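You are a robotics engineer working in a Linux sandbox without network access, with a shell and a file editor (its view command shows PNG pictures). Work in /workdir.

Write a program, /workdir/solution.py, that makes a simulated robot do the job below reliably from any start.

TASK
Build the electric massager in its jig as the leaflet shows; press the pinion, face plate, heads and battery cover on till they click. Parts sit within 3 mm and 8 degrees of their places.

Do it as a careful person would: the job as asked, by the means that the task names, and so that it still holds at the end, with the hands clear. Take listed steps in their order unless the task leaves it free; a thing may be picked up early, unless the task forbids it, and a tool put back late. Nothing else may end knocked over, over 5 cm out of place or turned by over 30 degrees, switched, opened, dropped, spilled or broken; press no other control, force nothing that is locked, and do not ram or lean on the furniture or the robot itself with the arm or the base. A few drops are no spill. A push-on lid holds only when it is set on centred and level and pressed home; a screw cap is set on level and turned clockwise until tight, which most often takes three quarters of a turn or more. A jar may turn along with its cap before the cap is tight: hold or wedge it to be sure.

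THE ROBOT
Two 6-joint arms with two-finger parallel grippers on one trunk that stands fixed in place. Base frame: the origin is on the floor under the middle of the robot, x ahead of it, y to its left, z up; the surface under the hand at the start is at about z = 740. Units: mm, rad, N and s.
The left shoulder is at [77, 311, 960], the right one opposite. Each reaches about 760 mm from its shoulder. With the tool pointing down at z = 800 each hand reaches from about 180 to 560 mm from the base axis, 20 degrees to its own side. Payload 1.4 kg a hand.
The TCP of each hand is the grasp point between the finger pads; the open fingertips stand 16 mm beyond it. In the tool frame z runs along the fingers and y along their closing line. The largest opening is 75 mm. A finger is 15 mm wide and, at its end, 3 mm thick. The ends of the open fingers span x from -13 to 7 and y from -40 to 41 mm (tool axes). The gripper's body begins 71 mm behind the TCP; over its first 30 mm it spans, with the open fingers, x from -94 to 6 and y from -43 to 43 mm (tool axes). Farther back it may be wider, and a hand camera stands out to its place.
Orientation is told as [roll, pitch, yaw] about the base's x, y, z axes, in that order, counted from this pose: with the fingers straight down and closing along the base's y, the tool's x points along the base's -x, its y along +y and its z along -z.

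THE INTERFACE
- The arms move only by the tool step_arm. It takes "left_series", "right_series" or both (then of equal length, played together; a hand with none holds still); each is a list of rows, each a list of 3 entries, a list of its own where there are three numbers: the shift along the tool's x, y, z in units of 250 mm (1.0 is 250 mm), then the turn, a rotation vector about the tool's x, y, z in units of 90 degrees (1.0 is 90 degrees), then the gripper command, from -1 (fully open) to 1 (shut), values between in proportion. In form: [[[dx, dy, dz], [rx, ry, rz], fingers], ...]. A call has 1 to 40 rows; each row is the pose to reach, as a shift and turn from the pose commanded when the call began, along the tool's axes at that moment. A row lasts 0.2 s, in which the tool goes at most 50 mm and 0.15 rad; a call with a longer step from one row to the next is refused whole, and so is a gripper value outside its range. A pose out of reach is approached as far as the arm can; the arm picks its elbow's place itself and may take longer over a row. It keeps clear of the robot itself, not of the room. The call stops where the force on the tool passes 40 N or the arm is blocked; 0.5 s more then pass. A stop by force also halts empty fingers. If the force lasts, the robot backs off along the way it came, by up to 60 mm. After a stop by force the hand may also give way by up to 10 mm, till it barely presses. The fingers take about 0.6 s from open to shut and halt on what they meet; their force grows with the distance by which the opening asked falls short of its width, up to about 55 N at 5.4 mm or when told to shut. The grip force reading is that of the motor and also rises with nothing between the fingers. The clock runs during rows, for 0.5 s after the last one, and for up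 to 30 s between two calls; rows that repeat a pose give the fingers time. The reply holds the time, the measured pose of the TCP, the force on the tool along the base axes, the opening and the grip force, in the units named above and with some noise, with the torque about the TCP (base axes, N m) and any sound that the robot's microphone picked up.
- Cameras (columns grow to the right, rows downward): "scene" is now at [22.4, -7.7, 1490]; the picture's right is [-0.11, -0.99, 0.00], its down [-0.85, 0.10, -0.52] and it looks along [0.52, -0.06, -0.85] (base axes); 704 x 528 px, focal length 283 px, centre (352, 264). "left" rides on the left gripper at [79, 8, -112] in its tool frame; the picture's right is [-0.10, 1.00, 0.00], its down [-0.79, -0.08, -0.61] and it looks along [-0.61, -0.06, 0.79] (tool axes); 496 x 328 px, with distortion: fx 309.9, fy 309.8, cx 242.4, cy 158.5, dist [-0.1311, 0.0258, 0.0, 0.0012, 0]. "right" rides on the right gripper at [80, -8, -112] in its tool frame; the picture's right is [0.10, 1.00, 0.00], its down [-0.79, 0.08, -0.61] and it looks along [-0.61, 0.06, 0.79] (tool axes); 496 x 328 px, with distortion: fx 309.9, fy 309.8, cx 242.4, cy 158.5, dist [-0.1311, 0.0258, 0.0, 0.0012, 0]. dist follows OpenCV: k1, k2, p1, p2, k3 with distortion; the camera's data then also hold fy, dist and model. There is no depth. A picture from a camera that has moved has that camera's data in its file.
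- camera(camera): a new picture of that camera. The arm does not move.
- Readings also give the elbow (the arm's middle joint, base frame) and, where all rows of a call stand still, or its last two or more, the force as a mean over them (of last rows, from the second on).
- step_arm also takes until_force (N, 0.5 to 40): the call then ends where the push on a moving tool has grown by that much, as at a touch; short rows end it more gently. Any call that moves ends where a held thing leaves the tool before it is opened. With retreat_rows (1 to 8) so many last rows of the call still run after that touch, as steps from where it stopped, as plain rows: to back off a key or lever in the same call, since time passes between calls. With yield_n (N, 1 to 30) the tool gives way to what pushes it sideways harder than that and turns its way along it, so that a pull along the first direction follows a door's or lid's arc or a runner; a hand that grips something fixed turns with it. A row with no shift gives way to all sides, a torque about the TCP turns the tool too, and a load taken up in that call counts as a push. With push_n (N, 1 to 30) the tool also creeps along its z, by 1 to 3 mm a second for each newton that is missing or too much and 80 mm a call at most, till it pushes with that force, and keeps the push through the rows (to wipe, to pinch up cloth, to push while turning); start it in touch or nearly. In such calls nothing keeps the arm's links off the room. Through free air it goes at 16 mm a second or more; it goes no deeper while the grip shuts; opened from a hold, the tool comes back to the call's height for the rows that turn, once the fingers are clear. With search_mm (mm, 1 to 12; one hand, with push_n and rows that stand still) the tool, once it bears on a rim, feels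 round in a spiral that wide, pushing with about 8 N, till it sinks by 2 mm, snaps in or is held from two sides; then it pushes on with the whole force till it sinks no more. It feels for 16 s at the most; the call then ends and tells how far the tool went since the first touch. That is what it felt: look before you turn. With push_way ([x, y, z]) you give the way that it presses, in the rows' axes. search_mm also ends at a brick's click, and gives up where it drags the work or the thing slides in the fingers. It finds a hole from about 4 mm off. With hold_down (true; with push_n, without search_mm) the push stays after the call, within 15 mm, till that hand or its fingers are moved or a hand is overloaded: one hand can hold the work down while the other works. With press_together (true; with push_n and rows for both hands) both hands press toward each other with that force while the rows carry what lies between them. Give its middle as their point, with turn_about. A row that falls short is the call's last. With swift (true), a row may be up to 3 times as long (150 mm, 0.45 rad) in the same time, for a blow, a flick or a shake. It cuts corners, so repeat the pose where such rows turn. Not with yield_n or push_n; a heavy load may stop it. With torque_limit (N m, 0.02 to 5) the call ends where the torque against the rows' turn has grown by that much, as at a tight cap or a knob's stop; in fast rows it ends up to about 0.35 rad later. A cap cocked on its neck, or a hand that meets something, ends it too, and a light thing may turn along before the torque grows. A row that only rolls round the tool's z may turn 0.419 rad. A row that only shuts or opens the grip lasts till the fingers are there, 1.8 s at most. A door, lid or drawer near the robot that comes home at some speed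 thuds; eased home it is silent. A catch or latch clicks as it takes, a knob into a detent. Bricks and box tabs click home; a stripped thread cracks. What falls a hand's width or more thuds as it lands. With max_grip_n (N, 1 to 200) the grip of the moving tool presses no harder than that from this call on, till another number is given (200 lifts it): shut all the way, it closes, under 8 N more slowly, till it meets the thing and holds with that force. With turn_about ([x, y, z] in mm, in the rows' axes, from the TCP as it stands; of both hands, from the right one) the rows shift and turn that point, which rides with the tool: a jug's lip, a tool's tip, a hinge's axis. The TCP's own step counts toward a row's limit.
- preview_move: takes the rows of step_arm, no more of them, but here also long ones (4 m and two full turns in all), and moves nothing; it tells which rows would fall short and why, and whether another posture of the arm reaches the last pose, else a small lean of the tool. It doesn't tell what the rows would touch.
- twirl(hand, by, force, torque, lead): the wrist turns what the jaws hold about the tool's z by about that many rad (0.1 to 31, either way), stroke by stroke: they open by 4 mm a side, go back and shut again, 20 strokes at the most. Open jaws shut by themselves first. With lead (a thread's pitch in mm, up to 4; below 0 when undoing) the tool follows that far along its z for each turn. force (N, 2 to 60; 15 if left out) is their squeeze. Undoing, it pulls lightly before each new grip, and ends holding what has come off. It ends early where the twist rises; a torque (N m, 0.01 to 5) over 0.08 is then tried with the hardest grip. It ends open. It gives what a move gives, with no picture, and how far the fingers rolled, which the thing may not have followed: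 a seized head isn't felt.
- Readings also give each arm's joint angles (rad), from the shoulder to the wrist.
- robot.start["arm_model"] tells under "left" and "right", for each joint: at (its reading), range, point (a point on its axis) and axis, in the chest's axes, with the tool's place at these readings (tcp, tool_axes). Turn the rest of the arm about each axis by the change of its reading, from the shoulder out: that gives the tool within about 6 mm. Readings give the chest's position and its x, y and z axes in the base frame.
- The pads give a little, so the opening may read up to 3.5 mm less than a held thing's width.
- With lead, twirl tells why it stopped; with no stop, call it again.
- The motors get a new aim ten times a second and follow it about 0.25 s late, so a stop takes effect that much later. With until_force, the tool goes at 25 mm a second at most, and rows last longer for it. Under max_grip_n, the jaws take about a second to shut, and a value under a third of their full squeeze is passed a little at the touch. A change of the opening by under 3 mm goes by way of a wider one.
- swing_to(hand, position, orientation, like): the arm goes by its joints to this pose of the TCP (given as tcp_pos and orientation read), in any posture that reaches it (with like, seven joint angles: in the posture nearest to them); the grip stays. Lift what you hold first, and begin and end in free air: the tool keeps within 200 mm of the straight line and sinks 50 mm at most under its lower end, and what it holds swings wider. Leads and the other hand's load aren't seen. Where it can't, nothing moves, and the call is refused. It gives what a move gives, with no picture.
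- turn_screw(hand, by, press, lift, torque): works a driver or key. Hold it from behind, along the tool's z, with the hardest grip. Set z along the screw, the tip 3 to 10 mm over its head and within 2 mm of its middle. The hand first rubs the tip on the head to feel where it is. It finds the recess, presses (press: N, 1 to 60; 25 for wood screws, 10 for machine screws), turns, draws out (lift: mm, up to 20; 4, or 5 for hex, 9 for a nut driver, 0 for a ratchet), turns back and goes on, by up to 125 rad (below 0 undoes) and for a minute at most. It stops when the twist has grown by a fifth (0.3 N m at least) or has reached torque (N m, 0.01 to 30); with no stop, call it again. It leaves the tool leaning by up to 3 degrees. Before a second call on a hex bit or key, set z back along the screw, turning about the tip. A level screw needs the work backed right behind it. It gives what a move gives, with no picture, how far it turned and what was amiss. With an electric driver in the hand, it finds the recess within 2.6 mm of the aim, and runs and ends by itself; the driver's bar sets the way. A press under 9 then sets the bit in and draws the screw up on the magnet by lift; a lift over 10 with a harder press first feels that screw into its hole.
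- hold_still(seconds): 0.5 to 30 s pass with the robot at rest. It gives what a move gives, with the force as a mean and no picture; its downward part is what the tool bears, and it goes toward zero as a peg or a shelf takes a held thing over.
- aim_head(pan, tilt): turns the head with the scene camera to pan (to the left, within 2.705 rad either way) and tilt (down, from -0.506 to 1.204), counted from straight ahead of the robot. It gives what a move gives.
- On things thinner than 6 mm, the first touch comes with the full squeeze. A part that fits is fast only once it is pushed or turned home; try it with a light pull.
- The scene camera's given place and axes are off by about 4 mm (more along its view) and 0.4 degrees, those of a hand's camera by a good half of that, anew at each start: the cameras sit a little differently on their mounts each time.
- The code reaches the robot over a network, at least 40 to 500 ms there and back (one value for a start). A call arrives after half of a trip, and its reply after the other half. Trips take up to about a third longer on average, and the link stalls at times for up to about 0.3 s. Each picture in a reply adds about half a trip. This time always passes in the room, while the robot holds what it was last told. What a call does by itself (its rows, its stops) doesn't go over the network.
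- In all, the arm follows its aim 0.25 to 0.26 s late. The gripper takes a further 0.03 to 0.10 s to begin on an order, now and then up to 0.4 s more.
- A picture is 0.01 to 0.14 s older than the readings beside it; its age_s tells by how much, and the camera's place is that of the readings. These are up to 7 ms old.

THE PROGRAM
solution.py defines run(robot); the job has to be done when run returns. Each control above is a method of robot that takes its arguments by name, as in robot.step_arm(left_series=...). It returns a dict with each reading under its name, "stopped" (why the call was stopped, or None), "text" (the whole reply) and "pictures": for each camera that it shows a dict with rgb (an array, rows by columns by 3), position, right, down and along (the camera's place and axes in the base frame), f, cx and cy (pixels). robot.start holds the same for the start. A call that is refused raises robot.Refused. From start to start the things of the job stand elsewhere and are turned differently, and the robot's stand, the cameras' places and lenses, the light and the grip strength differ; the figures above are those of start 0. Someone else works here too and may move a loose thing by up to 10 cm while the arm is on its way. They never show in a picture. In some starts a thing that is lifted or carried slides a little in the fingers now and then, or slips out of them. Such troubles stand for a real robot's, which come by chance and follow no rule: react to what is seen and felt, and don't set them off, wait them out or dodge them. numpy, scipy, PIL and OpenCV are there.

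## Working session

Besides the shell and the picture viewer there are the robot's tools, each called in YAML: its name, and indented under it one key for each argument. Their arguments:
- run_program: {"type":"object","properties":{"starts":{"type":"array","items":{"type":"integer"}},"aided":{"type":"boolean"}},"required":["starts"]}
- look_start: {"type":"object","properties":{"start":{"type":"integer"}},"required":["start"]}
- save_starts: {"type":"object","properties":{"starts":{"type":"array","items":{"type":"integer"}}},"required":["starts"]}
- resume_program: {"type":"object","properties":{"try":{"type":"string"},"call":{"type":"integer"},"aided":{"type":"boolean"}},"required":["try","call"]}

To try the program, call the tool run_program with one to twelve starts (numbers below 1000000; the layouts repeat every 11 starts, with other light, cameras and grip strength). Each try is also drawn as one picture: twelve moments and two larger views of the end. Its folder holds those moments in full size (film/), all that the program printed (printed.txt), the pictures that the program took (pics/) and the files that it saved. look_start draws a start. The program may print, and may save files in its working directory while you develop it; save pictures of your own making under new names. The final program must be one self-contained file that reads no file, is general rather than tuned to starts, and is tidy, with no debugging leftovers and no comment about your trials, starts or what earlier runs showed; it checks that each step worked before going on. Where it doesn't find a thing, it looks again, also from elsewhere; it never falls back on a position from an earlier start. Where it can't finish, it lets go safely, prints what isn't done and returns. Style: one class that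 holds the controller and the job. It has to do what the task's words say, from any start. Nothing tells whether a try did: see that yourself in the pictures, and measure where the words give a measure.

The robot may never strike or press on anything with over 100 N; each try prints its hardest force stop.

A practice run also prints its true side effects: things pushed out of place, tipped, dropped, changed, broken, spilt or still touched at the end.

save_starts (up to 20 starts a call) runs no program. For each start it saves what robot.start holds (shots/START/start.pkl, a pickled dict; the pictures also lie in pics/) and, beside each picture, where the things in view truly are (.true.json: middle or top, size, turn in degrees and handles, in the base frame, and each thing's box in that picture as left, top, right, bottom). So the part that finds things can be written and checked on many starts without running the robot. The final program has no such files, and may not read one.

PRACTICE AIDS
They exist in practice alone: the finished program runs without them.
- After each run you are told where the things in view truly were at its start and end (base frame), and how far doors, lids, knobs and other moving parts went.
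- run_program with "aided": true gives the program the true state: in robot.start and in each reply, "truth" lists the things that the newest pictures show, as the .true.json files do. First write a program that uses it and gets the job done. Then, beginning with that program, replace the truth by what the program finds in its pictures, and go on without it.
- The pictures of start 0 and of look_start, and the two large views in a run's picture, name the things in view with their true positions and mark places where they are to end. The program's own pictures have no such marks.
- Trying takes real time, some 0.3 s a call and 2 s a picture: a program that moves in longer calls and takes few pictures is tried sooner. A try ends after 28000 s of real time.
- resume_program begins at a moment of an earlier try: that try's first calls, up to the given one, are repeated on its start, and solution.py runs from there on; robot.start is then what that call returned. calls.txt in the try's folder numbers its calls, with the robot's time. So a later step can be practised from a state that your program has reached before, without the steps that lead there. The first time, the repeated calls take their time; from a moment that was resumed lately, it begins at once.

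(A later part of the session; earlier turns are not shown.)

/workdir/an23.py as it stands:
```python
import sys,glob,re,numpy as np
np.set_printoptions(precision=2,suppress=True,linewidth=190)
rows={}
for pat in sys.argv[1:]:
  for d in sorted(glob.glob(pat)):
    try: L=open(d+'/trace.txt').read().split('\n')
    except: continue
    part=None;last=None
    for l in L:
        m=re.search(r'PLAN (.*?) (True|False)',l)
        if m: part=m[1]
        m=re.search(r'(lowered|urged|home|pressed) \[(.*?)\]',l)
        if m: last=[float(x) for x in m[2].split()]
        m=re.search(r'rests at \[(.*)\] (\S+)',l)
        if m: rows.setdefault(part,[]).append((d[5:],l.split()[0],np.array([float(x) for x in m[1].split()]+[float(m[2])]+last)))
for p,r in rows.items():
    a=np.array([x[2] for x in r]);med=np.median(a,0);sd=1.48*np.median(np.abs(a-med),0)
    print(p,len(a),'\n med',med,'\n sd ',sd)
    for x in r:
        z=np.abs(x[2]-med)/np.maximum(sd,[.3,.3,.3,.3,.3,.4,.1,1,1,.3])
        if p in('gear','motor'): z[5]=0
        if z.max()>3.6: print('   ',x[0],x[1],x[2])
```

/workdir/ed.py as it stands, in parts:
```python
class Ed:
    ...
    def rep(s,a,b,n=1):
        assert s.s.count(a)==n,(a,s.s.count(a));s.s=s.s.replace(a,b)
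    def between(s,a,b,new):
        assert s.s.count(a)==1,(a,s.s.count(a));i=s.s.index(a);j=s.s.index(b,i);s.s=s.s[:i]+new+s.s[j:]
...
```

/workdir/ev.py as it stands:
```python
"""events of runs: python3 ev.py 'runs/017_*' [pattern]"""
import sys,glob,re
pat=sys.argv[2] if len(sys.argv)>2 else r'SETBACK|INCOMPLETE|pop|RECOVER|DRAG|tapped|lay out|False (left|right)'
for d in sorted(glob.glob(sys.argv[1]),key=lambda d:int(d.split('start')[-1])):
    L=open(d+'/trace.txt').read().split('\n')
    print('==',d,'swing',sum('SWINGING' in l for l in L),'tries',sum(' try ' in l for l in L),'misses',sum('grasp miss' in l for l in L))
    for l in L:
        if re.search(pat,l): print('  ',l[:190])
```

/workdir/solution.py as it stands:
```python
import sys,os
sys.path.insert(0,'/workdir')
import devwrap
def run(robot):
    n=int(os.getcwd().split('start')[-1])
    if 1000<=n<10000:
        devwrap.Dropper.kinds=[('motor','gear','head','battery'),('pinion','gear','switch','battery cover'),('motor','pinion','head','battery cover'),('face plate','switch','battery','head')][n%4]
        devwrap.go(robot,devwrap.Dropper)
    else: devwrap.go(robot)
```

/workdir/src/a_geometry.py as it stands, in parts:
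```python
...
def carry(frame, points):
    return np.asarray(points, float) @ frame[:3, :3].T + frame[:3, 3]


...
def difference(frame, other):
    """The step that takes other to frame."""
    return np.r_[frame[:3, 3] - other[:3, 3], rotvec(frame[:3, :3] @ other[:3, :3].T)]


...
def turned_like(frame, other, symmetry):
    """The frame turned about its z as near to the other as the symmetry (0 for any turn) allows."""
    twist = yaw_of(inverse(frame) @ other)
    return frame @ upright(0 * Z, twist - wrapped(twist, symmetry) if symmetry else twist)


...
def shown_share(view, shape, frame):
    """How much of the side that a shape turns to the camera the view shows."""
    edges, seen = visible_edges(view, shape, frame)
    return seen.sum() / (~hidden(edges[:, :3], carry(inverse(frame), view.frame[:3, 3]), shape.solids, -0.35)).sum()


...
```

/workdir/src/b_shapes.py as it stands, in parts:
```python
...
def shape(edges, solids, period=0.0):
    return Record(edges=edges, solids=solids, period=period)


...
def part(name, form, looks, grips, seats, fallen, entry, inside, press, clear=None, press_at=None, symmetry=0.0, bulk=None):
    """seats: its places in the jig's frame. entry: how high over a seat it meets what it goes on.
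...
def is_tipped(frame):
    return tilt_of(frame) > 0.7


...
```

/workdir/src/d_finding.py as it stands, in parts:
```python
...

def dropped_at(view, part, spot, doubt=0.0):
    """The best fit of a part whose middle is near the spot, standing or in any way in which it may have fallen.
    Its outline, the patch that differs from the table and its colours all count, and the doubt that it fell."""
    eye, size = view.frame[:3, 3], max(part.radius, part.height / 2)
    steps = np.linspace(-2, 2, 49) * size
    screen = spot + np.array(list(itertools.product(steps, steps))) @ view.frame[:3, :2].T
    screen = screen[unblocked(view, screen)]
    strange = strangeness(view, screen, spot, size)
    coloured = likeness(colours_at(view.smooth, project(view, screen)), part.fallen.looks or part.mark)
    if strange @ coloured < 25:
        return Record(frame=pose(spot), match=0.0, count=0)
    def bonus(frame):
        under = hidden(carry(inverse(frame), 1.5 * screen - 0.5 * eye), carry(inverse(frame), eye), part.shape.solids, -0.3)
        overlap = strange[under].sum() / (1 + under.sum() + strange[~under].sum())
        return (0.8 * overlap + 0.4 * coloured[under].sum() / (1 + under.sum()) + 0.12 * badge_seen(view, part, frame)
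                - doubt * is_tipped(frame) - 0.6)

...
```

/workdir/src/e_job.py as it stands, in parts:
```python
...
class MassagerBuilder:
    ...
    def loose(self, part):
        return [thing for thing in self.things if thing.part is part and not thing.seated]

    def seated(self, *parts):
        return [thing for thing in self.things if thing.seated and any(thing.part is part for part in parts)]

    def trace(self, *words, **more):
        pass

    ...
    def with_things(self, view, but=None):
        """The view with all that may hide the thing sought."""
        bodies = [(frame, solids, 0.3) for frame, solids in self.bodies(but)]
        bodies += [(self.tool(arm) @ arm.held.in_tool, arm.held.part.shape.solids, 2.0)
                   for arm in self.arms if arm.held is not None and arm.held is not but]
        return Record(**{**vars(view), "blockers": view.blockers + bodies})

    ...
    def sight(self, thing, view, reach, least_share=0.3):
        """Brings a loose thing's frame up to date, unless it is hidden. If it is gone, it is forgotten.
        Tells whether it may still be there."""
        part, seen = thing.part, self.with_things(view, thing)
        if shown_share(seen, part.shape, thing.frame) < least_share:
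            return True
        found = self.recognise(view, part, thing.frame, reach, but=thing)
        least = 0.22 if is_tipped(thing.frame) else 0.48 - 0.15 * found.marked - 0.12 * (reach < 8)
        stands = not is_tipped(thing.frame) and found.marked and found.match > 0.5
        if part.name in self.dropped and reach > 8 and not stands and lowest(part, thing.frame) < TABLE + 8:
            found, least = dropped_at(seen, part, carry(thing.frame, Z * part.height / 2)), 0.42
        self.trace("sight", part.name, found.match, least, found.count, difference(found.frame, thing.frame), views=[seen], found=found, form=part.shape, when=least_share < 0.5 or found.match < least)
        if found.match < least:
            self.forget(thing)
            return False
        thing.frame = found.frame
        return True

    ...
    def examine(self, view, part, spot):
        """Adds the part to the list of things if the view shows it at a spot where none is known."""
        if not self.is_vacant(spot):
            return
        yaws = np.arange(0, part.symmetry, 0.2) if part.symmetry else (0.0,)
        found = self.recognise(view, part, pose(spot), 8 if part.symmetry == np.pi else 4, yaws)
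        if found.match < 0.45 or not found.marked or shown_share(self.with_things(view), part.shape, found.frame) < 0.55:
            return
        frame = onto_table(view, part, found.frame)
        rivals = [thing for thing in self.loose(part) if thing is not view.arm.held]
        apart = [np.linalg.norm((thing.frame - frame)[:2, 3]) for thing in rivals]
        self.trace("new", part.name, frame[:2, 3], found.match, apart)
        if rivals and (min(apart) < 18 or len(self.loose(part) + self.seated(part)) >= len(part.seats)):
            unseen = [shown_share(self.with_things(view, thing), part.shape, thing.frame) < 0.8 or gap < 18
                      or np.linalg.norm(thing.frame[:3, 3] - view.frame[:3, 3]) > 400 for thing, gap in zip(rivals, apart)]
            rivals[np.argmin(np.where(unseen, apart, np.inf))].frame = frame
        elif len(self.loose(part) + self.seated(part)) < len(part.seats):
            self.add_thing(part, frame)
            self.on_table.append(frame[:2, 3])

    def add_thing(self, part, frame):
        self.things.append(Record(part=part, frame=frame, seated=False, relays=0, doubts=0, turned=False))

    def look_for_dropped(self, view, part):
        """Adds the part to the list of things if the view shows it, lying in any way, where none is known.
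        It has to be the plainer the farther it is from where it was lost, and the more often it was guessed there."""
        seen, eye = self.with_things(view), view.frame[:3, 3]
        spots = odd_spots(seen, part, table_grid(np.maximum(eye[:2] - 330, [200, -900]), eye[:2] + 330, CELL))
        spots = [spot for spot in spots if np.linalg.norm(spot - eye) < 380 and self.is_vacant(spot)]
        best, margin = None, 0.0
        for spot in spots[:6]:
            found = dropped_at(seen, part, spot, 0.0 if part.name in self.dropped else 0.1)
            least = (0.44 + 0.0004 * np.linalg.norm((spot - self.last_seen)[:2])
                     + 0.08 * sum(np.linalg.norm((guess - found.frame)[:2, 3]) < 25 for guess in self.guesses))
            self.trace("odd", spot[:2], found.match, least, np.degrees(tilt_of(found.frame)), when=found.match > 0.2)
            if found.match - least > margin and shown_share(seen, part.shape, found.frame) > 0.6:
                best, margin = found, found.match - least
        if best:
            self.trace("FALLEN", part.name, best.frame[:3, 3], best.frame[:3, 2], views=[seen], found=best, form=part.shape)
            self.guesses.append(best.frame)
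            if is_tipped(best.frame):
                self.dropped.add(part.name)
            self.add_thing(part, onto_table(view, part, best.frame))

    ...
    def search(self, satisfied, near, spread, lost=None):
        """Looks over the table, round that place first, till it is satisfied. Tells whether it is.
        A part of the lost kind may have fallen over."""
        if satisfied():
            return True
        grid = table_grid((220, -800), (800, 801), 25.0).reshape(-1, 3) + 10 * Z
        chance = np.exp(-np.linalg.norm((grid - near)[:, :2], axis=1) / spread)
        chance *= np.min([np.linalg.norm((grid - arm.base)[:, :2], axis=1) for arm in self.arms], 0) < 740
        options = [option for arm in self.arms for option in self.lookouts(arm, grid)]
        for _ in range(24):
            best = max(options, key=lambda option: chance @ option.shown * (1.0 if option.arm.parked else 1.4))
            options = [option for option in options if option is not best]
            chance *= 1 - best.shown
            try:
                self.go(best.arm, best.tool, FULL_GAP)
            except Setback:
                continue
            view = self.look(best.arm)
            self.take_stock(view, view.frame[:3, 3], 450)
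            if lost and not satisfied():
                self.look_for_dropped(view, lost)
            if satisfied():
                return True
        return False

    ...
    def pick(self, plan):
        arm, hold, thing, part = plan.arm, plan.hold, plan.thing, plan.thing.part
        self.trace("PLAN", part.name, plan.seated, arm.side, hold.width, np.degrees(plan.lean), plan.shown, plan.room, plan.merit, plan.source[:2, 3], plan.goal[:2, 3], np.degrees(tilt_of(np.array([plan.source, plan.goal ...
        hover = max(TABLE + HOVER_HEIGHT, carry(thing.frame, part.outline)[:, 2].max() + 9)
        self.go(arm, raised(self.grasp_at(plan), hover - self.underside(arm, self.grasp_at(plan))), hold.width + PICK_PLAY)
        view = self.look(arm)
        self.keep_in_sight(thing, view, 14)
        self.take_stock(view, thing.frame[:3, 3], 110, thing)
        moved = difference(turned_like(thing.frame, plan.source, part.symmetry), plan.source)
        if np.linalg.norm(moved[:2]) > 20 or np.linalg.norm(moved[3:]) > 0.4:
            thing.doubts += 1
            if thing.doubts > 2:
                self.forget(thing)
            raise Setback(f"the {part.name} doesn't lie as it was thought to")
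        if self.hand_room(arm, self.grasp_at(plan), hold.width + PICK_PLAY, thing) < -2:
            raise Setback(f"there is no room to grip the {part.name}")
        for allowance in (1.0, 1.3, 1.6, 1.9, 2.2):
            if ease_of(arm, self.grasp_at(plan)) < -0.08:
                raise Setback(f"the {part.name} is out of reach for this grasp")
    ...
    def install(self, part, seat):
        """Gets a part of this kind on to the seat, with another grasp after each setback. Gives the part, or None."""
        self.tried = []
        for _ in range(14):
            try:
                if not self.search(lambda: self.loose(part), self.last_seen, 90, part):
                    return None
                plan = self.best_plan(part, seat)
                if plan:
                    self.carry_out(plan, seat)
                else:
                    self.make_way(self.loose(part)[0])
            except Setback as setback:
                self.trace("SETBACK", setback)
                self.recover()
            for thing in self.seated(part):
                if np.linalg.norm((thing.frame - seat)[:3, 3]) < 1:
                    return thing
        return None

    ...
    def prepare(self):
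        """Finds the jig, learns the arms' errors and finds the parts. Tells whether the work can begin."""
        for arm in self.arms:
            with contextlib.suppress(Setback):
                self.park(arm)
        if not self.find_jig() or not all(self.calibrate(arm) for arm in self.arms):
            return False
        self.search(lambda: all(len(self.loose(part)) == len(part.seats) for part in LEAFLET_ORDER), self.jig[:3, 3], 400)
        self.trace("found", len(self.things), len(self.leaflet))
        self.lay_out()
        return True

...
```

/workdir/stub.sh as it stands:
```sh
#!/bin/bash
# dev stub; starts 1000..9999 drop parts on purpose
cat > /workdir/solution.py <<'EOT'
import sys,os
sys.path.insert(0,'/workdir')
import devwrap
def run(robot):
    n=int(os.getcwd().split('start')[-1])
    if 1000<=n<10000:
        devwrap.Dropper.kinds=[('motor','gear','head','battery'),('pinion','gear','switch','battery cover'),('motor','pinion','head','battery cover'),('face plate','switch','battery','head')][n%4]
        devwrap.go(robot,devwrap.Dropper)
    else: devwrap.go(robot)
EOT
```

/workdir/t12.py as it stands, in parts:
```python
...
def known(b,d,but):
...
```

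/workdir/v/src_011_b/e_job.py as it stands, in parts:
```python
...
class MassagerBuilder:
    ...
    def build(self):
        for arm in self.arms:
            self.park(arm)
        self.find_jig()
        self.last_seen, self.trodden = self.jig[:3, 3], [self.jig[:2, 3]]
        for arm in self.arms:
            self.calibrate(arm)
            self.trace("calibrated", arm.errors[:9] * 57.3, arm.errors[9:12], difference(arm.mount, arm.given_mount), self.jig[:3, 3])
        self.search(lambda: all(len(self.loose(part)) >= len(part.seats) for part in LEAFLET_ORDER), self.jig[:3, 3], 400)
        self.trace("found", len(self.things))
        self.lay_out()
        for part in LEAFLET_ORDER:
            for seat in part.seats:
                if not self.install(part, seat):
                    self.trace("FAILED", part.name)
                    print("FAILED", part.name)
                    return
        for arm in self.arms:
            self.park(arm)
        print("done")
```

```bash
cd /workdir && python3 ev.py 'runs/032_*' 'SETBACK|INCOMPLETE|pop|RECOVER|DRAG|FALLEN|found 1[0-3]|False (left|right)' | cut -c1-150; python3 an23.py 'runs/032_*'
```

```text
== runs/032_start68 swing 12 tries 15 misses 36
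   110 t288 SETBACK the gear isn't where it was 
   113 t295 PLAN gear False left 12 [47.0 47.0] False [14.0 14.5] 2.8 [723.2 378.8] [490.0 320.0] [0.00 0.00] 
   115 t299 SETBACK the gear is out of reach for this grasp 
   118 t306 PLAN gear False left 12 [50.0 50.0] False [11.5 10.7] 2.8 [732.2 383.4] [490.0 320.0] [0.00 0.00] 
   165 t408 PLAN face plate False right 16 [35.0 35.0] False [11.4 11.9] 2.9 [644.6 -91.7] [410.0 120.0] [0.00 0.00] 
   282 t697 PLAN switch False left 42 [40.0 40.0] False [9.0 10.0] 2.0 [641.0 487.3] [390.0 20.0] [0.00 0.00] 
   315 t782 PLAN battery False right 18 [25.0 25.0] False [13.8 14.4] 1.1 [504.0 -51.4] [390.0 -0.00] [0.00 0.00] 
   355 t895 INCOMPLETE stopped in row 11 (right hand): the held thing left the tool; the commanded pose is now the measured one 0.00  | stopped in row
   355 t895 SETBACK the battery cover slipped out 
   355 t895 RECOVER battery cover 0.00 52.8 [510.6 -205.6 887.7] 
   362 t909 FALLEN battery cover [425.6 -257.9 771.0] [0.21 -0.98 0.01] 
   362 t909 PLAN battery cover False right 54 [42.0 40.0] False [14.0 11.2] 2.4 [426.3 -258.7] [427.4 -268.0] [90.0 8.0] 
   364 t922 SETBACK the battery cover doesn't lie as it was thought to 
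   367 t934 PLAN battery cover False right 54 [41.4 40.0] False [15.0 11.2] 2.4 [430.0 -279.1] [426.5 -268.9] [89.4 8.0] 
   377 t960 SETBACK the hand doesn't get to the battery cover 
   380 t966 PLAN battery cover False right 54 [37.8 40.0] False [15.0 11.8] 2.3 [435.5 -282.0] [431.9 -274.9] [93.5 16.0] 
   384 t977 SETBACK the battery cover doesn't lie as it was thought to 
   387 t988 PLAN battery cover False right 56 [23.7 40.0] False [15.0 15.0] 2.2 [425.2 -265.1] [426.9 -279.4] [87.7 24.0] 
   389 t994 SETBACK the battery cover doesn't lie as it was thought to 
   394 t1011 FALLEN battery cover [427.2 -282.1 769.7] [-0.24 0.97 -0.01] 
   394 t1011 PLAN battery cover False right 54 [22.0 36.0] False [15.0 15.0] 2.1 [428.0 -281.9] [424.5 -277.2] [90.0 32.0] 
   396 t1024 SETBACK the battery cover doesn't lie as it was thought to 
   399 t1035 PLAN battery cover False right 54 [40.1 40.0] False [15.0 11.2] 2.1 [423.9 -259.6] [424.9 -269.7] [88.1 8.0] 
   406 t1057 SETBACK the cover lies the other way round 
   409 t1062 PLAN battery cover False right 56 [20.4 26.0] False [15.0 15.0] 2.4 [424.3 -258.2] [390.0 -0.04] [95.6 90.0] 
   432 t1121 PLAN battery cover False right 56 [41.0 40.0] False [15.0 11.1] 2.4 [388.1 0.60] [379.6 7.7] [89.0 8.0] 
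   436 t1138 SETBACK the battery cover doesn't lie as it was thought to 
   439 t1150 PLAN battery cover False left 54 [41.9 40.0] False [15.0 10.0] 2.4 [387.7 0.35] [381.2 9.1] [89.9 8.0] 
   442 t1164 SETBACK the battery cover doesn't lie as it was thought to 
   447 t1180 FALLEN battery cover [386.0 0.71 768.2] [-0.68 0.73 0.01] 
   447 t1180 PLAN battery cover False right 56 [22.0 36.0] False [15.0 15.0] 2.1 [386.4 0.58] [374.2 10.1] [90.0 32.0] 
== runs/032_start75 swing 1 tries 15 misses 19
   258 t572 PLAN battery False left 18 [25.0 25.0] False [15.0 14.4] 2.4 [283.2 116.1] [350.0 -40.0] [0.00 0.00] 
== runs/032_start77 swing 0 tries 18 misses 23
    98 t257 SETBACK the gear isn't where it was 
   123 t315 SETBACK the gear isn't where it was 
   178 t449 FALLEN gear [272.1 -481.0 757.8] [-0.93 -0.02 -0.38] 
   178 t449 PLAN gear False right 35 [24.0 24.0] False [13.3 14.3] 1.9 [272.0 -481.2] [370.0 0.00] [116.0 116.0] 
   180 t461 SETBACK the gear isn't where it was 
   328 t869 PLAN switch False left 16 [25.0 25.0] False [8.9 9.9] 2.4 [426.1 414.7] [370.0 0.00] [0.00 0.00] 
   361 t957 PLAN battery False left 18 [25.0 25.0] False [14.1 14.4] 2.8 [459.5 245.2] [370.0 0.03] [0.00 0.00] 
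== runs/032_start78 swing 1 tries 16 misses 22
   128 t344 SETBACK the gear isn't where it was 
   282 t714 PLAN battery False left 42 [30.0 30.0] False [13.4 14.4] 2.9 [613.8 267.2] [390.0 0.00] [0.00 0.00] 
== runs/032_start79 swing 0 tries 14 misses 29
   140 t321 PLAN gear False left 12 [50.0 50.0] False [8.6 9.1] 2.8 [737.0 376.2] [510.0 300.0] [0.00 0.00] 
   174 t392 PLAN face plate False right 16 [35.0 35.0] False [11.4 12.4] 2.8 [652.9 -98.1] [410.0 120.0] [0.00 0.00] 
   290 t647 PLAN switch False left 42 [40.0 40.0] False [9.0 10.0] 2.0 [649.5 490.3] [410.0 40.0] [0.00 0.00] 
   322 t722 PLAN battery False right 18 [25.0 25.0] False [13.4 14.4] 1.1 [510.7 -57.1] [390.0 0.00] [0.00 0.00] 
   350 t793 HEARD pop 
== runs/032_start80 swing 9 tries 14 misses 25
    89 t219 SETBACK the gear isn't where it was 
   163 t355 DRAG right [-98.9 -14.5 0.00] 55.0 0.96 
   262 t595 PLAN switch False left 42 [40.0 40.0] False [10.4 10.0] 2.3 [707.4 251.3] [410.0 -20.0] [0.00 0.00] 
== runs/032_start81 swing 0 tries 15 misses 23
    53 t162 PLAN motor False left 24 [44.0 44.0] False [15.0 15.0] 2.2 [655.6 29.6] [410.0 40.0] [0.00 0.00] 
    71 t210 SETBACK the motor isn't where it was 
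   272 t610 PLAN switch False right 42 [47.0 47.0] False [7.2 10.0] 2.3 [678.2 -47.7] [430.0 -540.0] [0.00 0.00] 
   318 t703 PLAN battery cover False right 56 [35.0 35.0] False [15.0 15.0] 2.5 [545.5 -666.2] [429.9 -540.0] [0.00 0.00] 
== runs/032_start82 swing 3 tries 16 misses 24
   262 t617 PLAN switch False left 16 [25.0 25.0] False [8.9 9.9] 2.4 [566.6 393.2] [370.0 0.00] [0.00 0.00] 
   281 t669 SETBACK the switch isn't where it was 
== runs/032_start83 swing 1 tries 14 misses 23
    59 t174 PLAN battery False right 18 [35.0 35.0] False [2.9 14.4] 2.9 [638.9 -33.5] [490.0 -280.0] [0.00 0.00] 
== runs/032_start84 swing 1 tries 15 misses 17
== runs/032_start85 swing 1 tries 15 misses 27
   158 t379 SETBACK the face plate isn't where it was 
   198 t468 PLAN head False right 26 [40.0 40.0] False [5.0 6.0] 2.4 [629.6 -9.6] [370.0 -0.00] [0.00 0.00] 
   231 t557 PLAN head False right 26 [44.0 44.0] False [6.8 6.0] 2.9 [671.3 -73.3] [370.0 0.00] [0.00 0.00] 
   306 t738 PLAN battery False left 18 [30.0 30.0] False [13.5 14.4] 2.4 [613.5 323.9] [370.0 20.0] [0.00 0.00] 
== runs/032_start86 swing 0 tries 14 misses 17
   100 t235 SETBACK the gear isn't where it was 
   263 t578 PLAN battery False left 18 [25.0 25.0] False [13.4 7.2] 2.5 [282.4 118.3] [350.0 -40.0] [0.00 0.00] 
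motor 12 
 med [ 0.29 -0.38  0.09  0.49  0.43  0.    0.59 -0.41  0.4  -0.65] 
 sd  [0.24 0.37 0.33 0.61 0.31 0.01 0.12 0.73 0.5  0.8 ]
gear 48 
 med [ 0.56 -0.28 -0.19  0.01  0.04  0.54  0.81  0.1  -0.04 -1.5 ] 
 sd  [0.4  0.36 0.34 0.19 0.24 0.62 0.07 0.58 0.7  0.52]
    032_start85 137 [ 0.19 -0.    0.4  -0.07  0.23  0.01  0.64 -0.26 -0.9   0.46]
switch 12 
 med [ 0.38  0.11  0.4   0.01 -0.34  0.33  0.74  0.17  0.26 -1.15] 
 sd  [0.21 0.07 0.16 0.36 0.39 0.72 0.04 0.84 0.49 0.37]
    032_start81 303 [ 0.35  0.13  0.76  0.44 -0.33 -0.5   0.74  0.02  1.2   0.42]
    032_start82 304 [ 0.81  0.24  0.31  0.24 -0.35 -0.19  0.77 -1.4  -1.2   0.19]
    032_start84 265 [ 0.96  0.13  0.38  0.06 -0.59  0.25  0.77 -1.6   0.54  0.97]
battery 12 
 med [ 0.18  0.05  0.47 -0.07  0.15  0.36  0.8  -0.34 -0.43 -0.49] 
 sd  [0.5  0.49 0.24 0.71 0.14 0.17 0.06 1.1  0.86 0.96]
```

```bash
cd /workdir && awk '$1>=355 && $1<=470' runs/032_start68/trace.txt | grep -v -E ' (held|new|SWINGING|SYNC) ' | cut -c1-150 | head -70; cat > ovm.py <<'EOT'
"""montage of overlays: python3 ovm.py RUN n..."""
import sys,cv2,numpy as np
ns=sys.argv[2:];k=300;cols=5;c=np.zeros((k*((len(ns)+cols-1)//cols),k*cols,3),np.uint8)
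for i,n in enumerate(ns):
    im=cv2.imread(f'{sys.argv[1]}/ov/{int(n):03d}_0.jpg')
    if im is None: print('none',n);continue
    im=cv2.resize(im,None,fx=k/420,fy=k/420,interpolation=cv2.INTER_AREA)[:k,:k];cv2.putText(im,n,(3,14),0,0.5,(0,255,255),1)
    c[k*(i//cols):k*(i//cols)+im.shape[0],k*(i%cols):k*(i%cols)+im.shape[1]]=im
cv2.imwrite('v/m.png',c)
EOT
python3 ovm.py runs/032_start68 362 364 369 371 384 389 394 396 401 436 442 447 449 451 458
```

```text
355 t895 SETBACK the battery cover slipped out 
355 t895 RECOVER battery cover 0.00 52.8 [510.6 -205.6 887.7] 
362 t909 odd [435.5 -248.0] 1.1 0.48 89.6 
362 t909 FALLEN battery cover [425.6 -257.9 771.0] [0.21 -0.98 0.01] 
362 t909 PLAN battery cover False right 54 [42.0 40.0] False [14.0 11.2] 2.4 [426.3 -258.7] [427.4 -268.0] [90.0 8.0] 
364 t922 sight battery cover 1.1 0.42 213 [3.7 -20.3 3.2 2.1 -0.54 179.6] 
364 t922 SETBACK the battery cover doesn't lie as it was thought to 
367 t934 PLAN battery cover False right 54 [41.4 40.0] False [15.0 11.2] 2.4 [430.0 -279.1] [426.5 -268.9] [89.4 8.0] 
371 t944 sight battery cover 1.1 0.42 185 [-1.0 0.04 -0.47 -1.5 1.9 0.23] 
374 t955 sight battery cover 0.37 0.22 136 [5.6 -0.77 0.19 -3.6 0.65 1.7] 
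374 t955 grasp miss [-11.8 -2.8 -19.8 1.4 5.0 0.60] 
377 t960 sight battery cover 0.38 0.22 154 [0.85 -2.2 0.14 -0.03 1.5 3.7] 
377 t960 grasp miss [-13.2 -2.5 -20.0 2.1 4.1 2.8] 
377 t960 SETBACK the hand doesn't get to the battery cover 
380 t966 PLAN battery cover False right 54 [37.8 40.0] False [15.0 11.8] 2.3 [435.5 -282.0] [431.9 -274.9] [93.5 16.0] 
384 t977 sight battery cover 0.99 0.42 138 [-10.3 16.9 -4.5 126.2 41.1 119.3] 
384 t977 SETBACK the battery cover doesn't lie as it was thought to 
387 t988 PLAN battery cover False right 56 [23.7 40.0] False [15.0 15.0] 2.2 [425.2 -265.1] [426.9 -279.4] [87.7 24.0] 
389 t994 sight battery cover 1.1 0.42 187 [3.9 -16.4 3.5 1.7 2.4 179.6] 
389 t994 SETBACK the battery cover doesn't lie as it was thought to 
394 t1011 odd [416.0 -277.3] 1.1 0.53 90.5 
394 t1011 FALLEN battery cover [427.2 -282.1 769.7] [-0.24 0.97 -0.01] 
394 t1011 PLAN battery cover False right 54 [22.0 36.0] False [15.0 15.0] 2.1 [428.0 -281.9] [424.5 -277.2] [90.0 32.0] 
396 t1024 sight battery cover 1.1 0.42 170 [-4.1 22.3 -0.15 1.4 -2.7 -179.8] 
396 t1024 SETBACK the battery cover doesn't lie as it was thought to 
399 t1035 PLAN battery cover False right 54 [40.1 40.0] False [15.0 11.2] 2.1 [423.9 -259.6] [424.9 -269.7] [88.1 8.0] 
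401 t1041 sight battery cover 1.1 0.42 185 [0.84 -1.7 3.7 3.9 0.58 -0.75] 
403 t1050 sight battery cover 0.73 0.22 184 [-0.50 2.7 0.21 2.7 1.2 0.13] 
403 t1050 grasp miss [-3.2 3.7 -2.1 0.17 0.35 0.01] 
405 t1054 sight battery cover 0.72 0.22 127 [0.13 0.47 0.58 0.52 0.19 -0.01] 
405 t1054 grasp miss [-0.17 0.61 0.55 0.17 -0.00 0.00] 
406 t1057 gripped 55.4 57.6 
406 t1057 SETBACK the cover lies the other way round 
409 t1062 PLAN battery cover False right 56 [20.4 26.0] False [15.0 15.0] 2.4 [424.3 -258.2] [390.0 -0.04] [95.6 90.0] 
413 t1075 sight battery cover 1.1 0.42 187 [0.38 -4.3 -4.1 -41.4 174.8 7.6] 
416 t1086 sight battery cover 0.75 0.22 165 [0.53 -1.7 -1.3 0.35 0.25 0.11] 
416 t1086 grasp miss [2.5 0.03 -0.99 0.05 -0.23 -0.05] 
419 t1091 sight battery cover 0.76 0.22 165 [-0.02 0.31 -0.21 -0.06 0.13 0.05] 
419 t1091 grasp miss [1.8 3.3 0.24 -0.01 -0.17 -0.03] 
422 t1096 sight battery cover 0.75 0.22 165 [-0.08 -0.20 -0.19 0.03 -0.06 -0.01] 
422 t1096 grasp miss [1.2 0.83 0.51 -0.15 -0.23 0.11] 
423 t1099 gripped 55.1 57.9 
428 t1116 set down [389.8 -1.2 767.3] 740.2 [-3.1 -1.5 3.4] 
432 t1121 sight battery cover 1.2 0.42 187 [-1.8 1.8 3.2 0.49 0.93 -0.25] 
432 t1121 PLAN battery cover False right 56 [41.0 40.0] False [15.0 11.1] 2.4 [388.1 0.60] [379.6 7.7] [89.0 8.0] 
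436 t1138 sight battery cover 1.1 0.42 185 [-0.39 -0.25 3.2 -62.8 65.4 1.4] 
436 t1138 SETBACK the battery cover doesn't lie as it was thought to 
439 t1150 PLAN battery cover False left 54 [41.9 40.0] False [15.0 10.0] 2.4 [387.7 0.35] [381.2 9.1] [89.9 8.0] 
442 t1164 sight battery cover 1.2 0.42 154 [2.8 -2.6 -4.7 66.3 -64.6 4.6] 
442 t1164 SETBACK the battery cover doesn't lie as it was thought to 
447 t1180 odd [374.0 -11.9] 1.3 0.45 89.5 
447 t1180 FALLEN battery cover [386.0 0.71 768.2] [-0.68 0.73 0.01] 
447 t1180 PLAN battery cover False right 56 [22.0 36.0] False [15.0 15.0] 2.1 [386.4 0.58] [374.2 10.1] [90.0 32.0] 
450 t1200 sight battery cover 1.4 0.42 165 [1.4 0.21 1.3 -0.01 -0.38 0.62] 
452 t1210 sight battery cover 0.81 0.22 164 [1.8 -1.8 -0.25 -0.37 -0.19 -0.30] 
452 t1210 grasp miss [0.81 -0.95 -1.1 -0.14 0.07 -0.26] 
453 t1212 gripped 55.1 58.0 
457 t1230 set down [374.0 9.2 758.2] 743.5 [-1.9 -1.7 3.6] 
462 t1235 sight battery cover 0.93 0.33 122 [-10.6 2.2 3.4 0.01 -0.00 -0.03] 
462 t1235 PLAN battery cover True left 54 [35.0 35.0] 359 [15.0 1.2] 1.5 [368.7 9.5] [587.3 40.1] [0.00 0.00] 
466 t1258 sight battery cover 0.88 0.33 166 [-4.0 -2.0 0.23 -0.63 0.37 -0.26] 
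468 t1262 sight battery cover 0.87 0.21 165 [-0.08 -0.27 -0.65 -0.24 0.26 0.07] 
468 t1262 grasp miss [-0.17 -3.5 1.8 -0.39 -0.29 -0.05] 
470 t1266 sight battery cover 0.89 0.21 165 [-0.06 0.09 0.09 -0.04 0.03 0.08] 
470 t1266 grasp miss [-0.86 0.00 0.32 0.10 -0.07 0.17] 
none 369
none 449
none 451
none 458[ WARN:0@0.030] global loadsave.cpp:275 findDecoder imread_('runs/032_start68/ov/369_0.jpg'): can't open/read file: check file path/integrity
[ WARN:0@0.051] global loadsave.cpp:275 findDecoder imread_('runs/032_start68/ov/449_0.jpg'): can't open/read file: check file path/integrity
[ WARN:0@0.052] global loadsave.cpp:275 findDecoder imread_('runs/032_start68/ov/451_0.jpg'): can't open/read file: check file path/integrity
[ WARN:0@0.052] global loadsave.cpp:275 findDecoder imread_('runs/032_start68/ov/458_0.jpg'): can't open/read file: check file path/integrity
```

View /workdir/v/m.png

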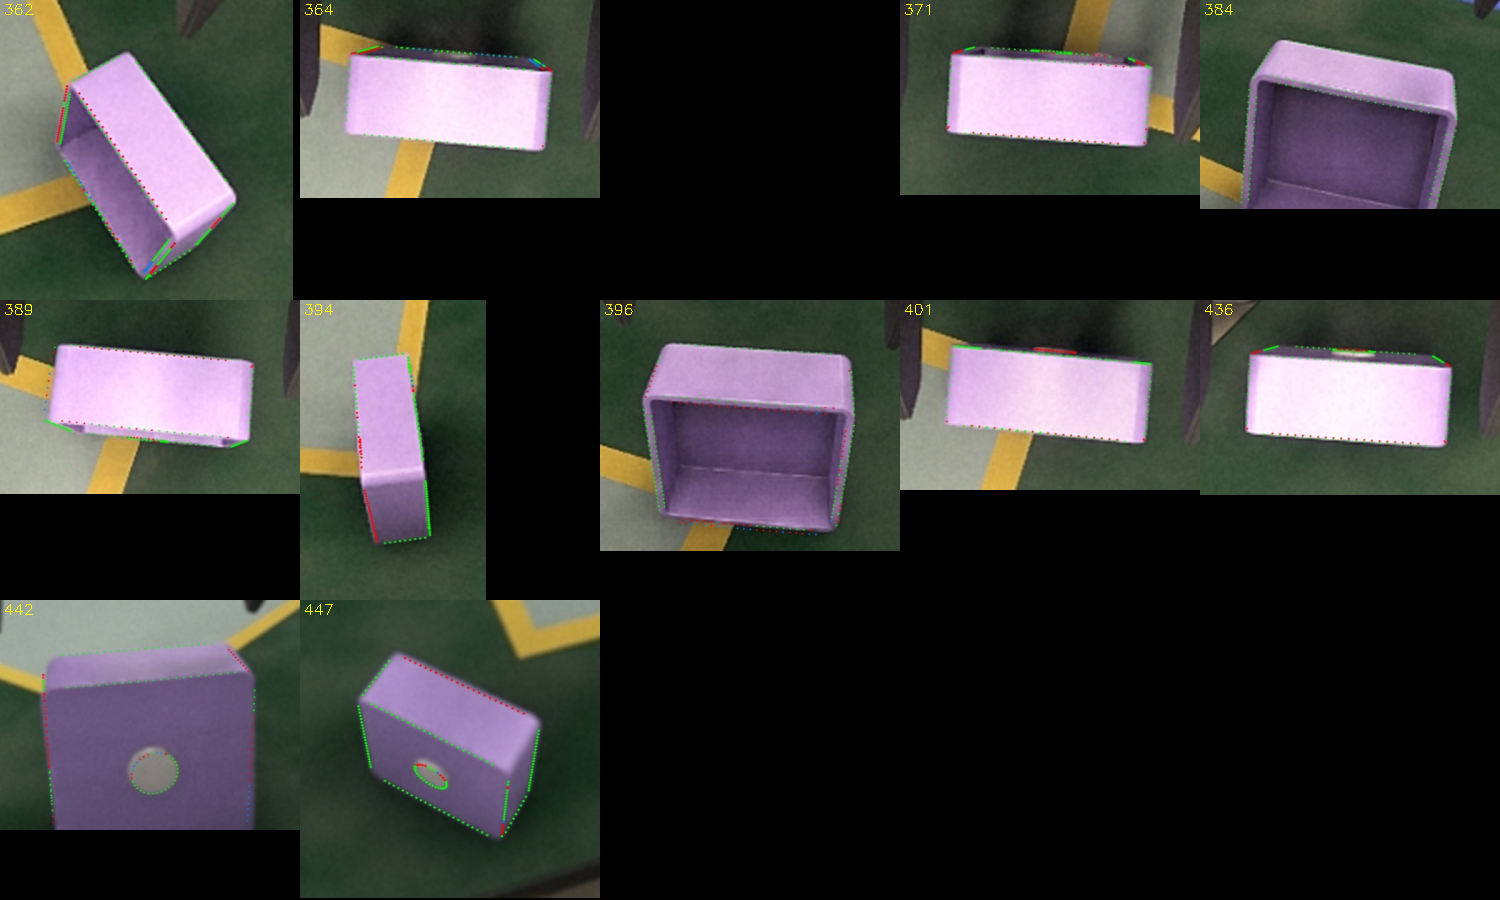

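```bash
cd /workdir && awk '$1>=95 && $1<=215' runs/032_start77/trace.txt | grep -E 'PLAN|SETBACK|sight|new|odd|FALLEN' | cut -c1-150 | head -50; grep -n -A12 'def turned_like' src/a_geometry.py; grep ' new gear' runs/032_start77/trace.txt | head -12| cut -c1-100
```

```text
 96 t252 PLAN gear True left 12 [25.0 25.0] 651 [15.0 5.2] 3.0 [554.5 181.4] [556.9 36.2] [0.00 0.00] 
 98 t257 sight gear 0.04 0.33 148 [-5.0 -5.4 10.6 -0.00 -0.00 3.9] 
 98 t257 new gear [634.6 165.3] 0.73 [771.0 264.7 207.4] 
 98 t257 SETBACK the gear isn't where it was 
101 t263 PLAN gear True left 12 [25.0 25.0] 651 [15.0 5.2] 3.0 [501.4 394.1] [556.9 36.2] [0.00 0.00] 
103 t268 sight gear 0.88 0.33 150 [-1.1 0.01 -0.29 0.01 -0.05 -3.6] 
105 t272 sight gear 0.82 0.21 134 [0.15 -1.6 0.61 0.17 0.02 -0.26] 
120 t303 PLAN gear True right 12 [30.0 30.0] 431 [15.0 5.2] 2.9 [256.1 -506.4] [556.9 0.21] [0.00 0.00] 
123 t315 sight gear 0.18 0.33 148 [-11.9 -5.2 7.6 0.01 0.04 -0.70] 
123 t315 SETBACK the gear isn't where it was 
126 t322 PLAN gear True left 12 [30.0 30.0] 418 [15.0 5.2] 2.9 [493.2 317.0] [556.9 0.21] [0.00 0.00] 
129 t334 sight gear 0.76 0.33 148 [-0.54 -3.1 -0.85 0.04 0.00 10.5] 
131 t338 sight gear 0.68 0.21 138 [-0.50 0.05 0.28 -0.00 0.01 0.19] 
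143 t362 PLAN gear True left 12 [30.0 30.0] 580 [15.0 5.2] 2.9 [634.6 165.3] [520.9 36.1] [0.00 0.00] 
145 t368 sight gear 0.67 0.33 151 [3.0 1.5 -0.18 0.11 0.10 0.05] 
147 t372 sight gear 0.62 0.21 144 [-0.51 -3.7 -0.07 0.12 0.00 -0.01] 
149 t376 sight gear 0.58 0.21 132 [0.04 -0.18 0.03 0.04 -0.05 15.9] 
151 t380 sight gear 0.64 0.21 146 [-0.39 0.12 0.07 0.06 -0.04 16.2] 
153 t384 sight gear 0.61 0.21 139 [-0.05 -0.14 0.06 0.02 -0.03 16.4] 
178 t449 odd [272.0 -479.9] 0.47 0.45 112.2 
178 t449 FALLEN gear [272.1 -481.0 757.8] [-0.93 -0.02 -0.38] 
178 t449 PLAN gear False right 35 [24.0 24.0] False [13.3 14.3] 1.9 [272.0 -481.2] [370.0 0.00] [116.0 116.0] 
180 t461 sight gear 0.00 0.42 0 [-11.6 -0.22 -5.6 -151.9 -0.81 94.9] 
180 t461 SETBACK the gear isn't where it was 
195 t507 odd [518.0 -162.3] 0.27 0.60 115.9 
205 t546 odd [525.5 -163.2] 0.46 0.60 115.9 
205 t546 odd [620.0 -209.7] 0.58 0.62 116.3 
209 t563 odd [438.5 -8.0] 0.39 0.64 114.8 
65:def turned_like(frame, other, symmetry):
66-    """The frame turned about its z as near to the other as the symmetry (0 for any turn) allows."""
67-    twist = yaw_of(inverse(frame) @ other)
68-    return frame @ upright(0 * Z, twist - wrapped(twist, symmetry) if symmetry else twist)
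69-
70-
71-def spun(frame, angles):
72-    return np.array([frame @ upright(0 * Z, angle) for angle in angles])
73-
74-
75-def tilt_of(frames):
76-    return np.arccos(np.clip(frames[..., 2, 2], -1, 1))
77-
 19 t45 new gear [553.7 181.3] 0.83 [] 
 19 t45 new gear [381.1 54.4] 0.80 [214.2] 
 43 t125 new gear [501.4 394.1] 0.74 [217.3 361.6] 
 43 t125 new gear [493.2 317.0] 0.72 [147.0 286.6 77.5] 
 54 t159 new gear [256.1 -506.4] 0.45 [749.8 573.0 933.3 856.9] 
 98 t257 new gear [634.6 165.3] 0.73 [771.0 264.7 207.4] 
217 t597 new gear [377.7 53.7] 0.76 [] 
```

```bash
cd /workdir && python3 - <<'EOT'
from ed import Ed
with Ed('d_finding.py') as e:
    e.rep('''def dropped_at(view, part, spot, doubt=0.0):
    """The best fit of a part whose middle is near the spot, standing or in any way in which it may have fallen.
    Its outline, the patch that differs from the table and its colours all count, and the doubt that it fell."""''',
'''def dropped_at(view, part, spot, unexpected):
    """The best fit of a part whose middle is near the spot, standing or in any way in which it may have fallen.
    Its outline, the patch that differs from the table and its colours all count, and whether the frame is unexpected."""''')
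    e.rep("                - doubt * is_tipped(frame) - 0.6)","                - 0.1 * unexpected(frame) - 0.6)")
with Ed('a_geometry.py') as e:
    e.rep('''def spun(frame, angles):''','''def turn_between(frame, other, symmetry):
    """By what angle two frames differ, but for the turns about z that the symmetry allows."""
    return np.linalg.norm(difference(turned_like(frame, other, symmetry), other)[3:])


def spun(frame, angles):''')
with Ed('e_job.py') as e:
    e.rep("            found = dropped_at(seen, part, spot, 0.0 if part.name in self.dropped else 0.1)\n",
          "            found = dropped_at(seen, part, spot, lambda frame: is_tipped(frame) and part.name not in self.dropped)\n")
    e.rep('''            found, least = dropped_at(seen, part, carry(thing.frame, Z * part.height / 2)), 0.42
''','''            middle, least = carry(thing.frame, Z * part.height / 2), 0.42
            found = dropped_at(seen, part, middle, lambda frame: turn_between(frame, thing.frame, part.symmetry) > 0.5)
''')
    e.rep('''        moved = difference(turned_like(thing.frame, plan.source, part.symmetry), plan.source)
        if np.linalg.norm(moved[:2]) > 20 or np.linalg.norm(moved[3:]) > 0.4:
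''','''        if np.linalg.norm((thing.frame - plan.source)[:2, 3]) > 20 or turn_between(thing.frame, plan.source, part.symmetry) > 0.4:
''')
    e.between('''        rivals = [thing for thing in self.loose(part) if thing is not view.arm.held]''','''    def add_thing(''',
'''        complete = len(self.loose(part) + self.seated(part)) >= len(part.seats)
        self.trace("new", part.name, frame[:2, 3], found.match, complete)
        for thing in sorted(self.loose(part), key=lambda thing: np.linalg.norm((thing.frame - frame)[:2, 3])):
            gap = np.linalg.norm((thing.frame - frame)[:2, 3])
            if gap < 18 or (complete and gap < 120 and not self.is_in_plain_view(thing, view)):
                thing.frame = frame
                return
        if not complete or found.match > 0.6:
            self.add_thing(part, frame)
            self.on_table.append(frame[:2, 3])

    def is_in_plain_view(self, thing, view):
        return (np.linalg.norm((thing.frame - view.frame)[:3, 3]) < 400
                and shown_share(self.with_things(view, thing), thing.part.shape, thing.frame) >= 0.8)

''')
    e.rep('''        """Adds the part to the list of things if the view shows it at a spot where none is known."""''',
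          '''        """Takes note of the part if the view shows it at a spot where none is known."""''')
    e.rep("chance = np.exp(-np.linalg.norm((grid - near)[:, :2], axis=1) / spread)","chance = np.exp(-np.linalg.norm((grid - near)[:, :2], axis=1) / spread) + 0.01")
    e.rep("        for _ in range(24):\n            best = max(options","        for _ in range(30):\n            best = max(options")
    e.rep("all(len(self.loose(part)) == len(part.seats) for part","all(len(self.loose(part)) >= len(part.seats) for part")
    e.rep("        for _ in range(14):\n            try:\n                if not self.search","        for _ in range(24):\n            try:\n                if not self.search")
EOT
sed -i 's/dropped_at(\([^()]*\))/dropped_at(\1,lambda f:0)/' t20.py t21.py; python3 rpl2.py runs/032_start77 v/r77; grep -E ' new gear' v/r77/trace.txt | cut -c1-100
```

```text
diverged at 107: camera vs step_arm
 19 t45 new gear [553.7 181.3] 0.83 False 
 19 t45 new gear [381.1 54.4] 0.80 False 
 43 t125 new gear [501.4 394.1] 0.74 False 
 43 t125 new gear [493.2 317.0] 0.72 False 
 54 t159 new gear [256.1 -506.4] 0.45 True 
 98 t257 new gear [634.6 165.3] 0.73 False 
```

```bash
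cd /workdir
cp -r src v/src_033; ./stub.sh
```

```text
(no output)
```

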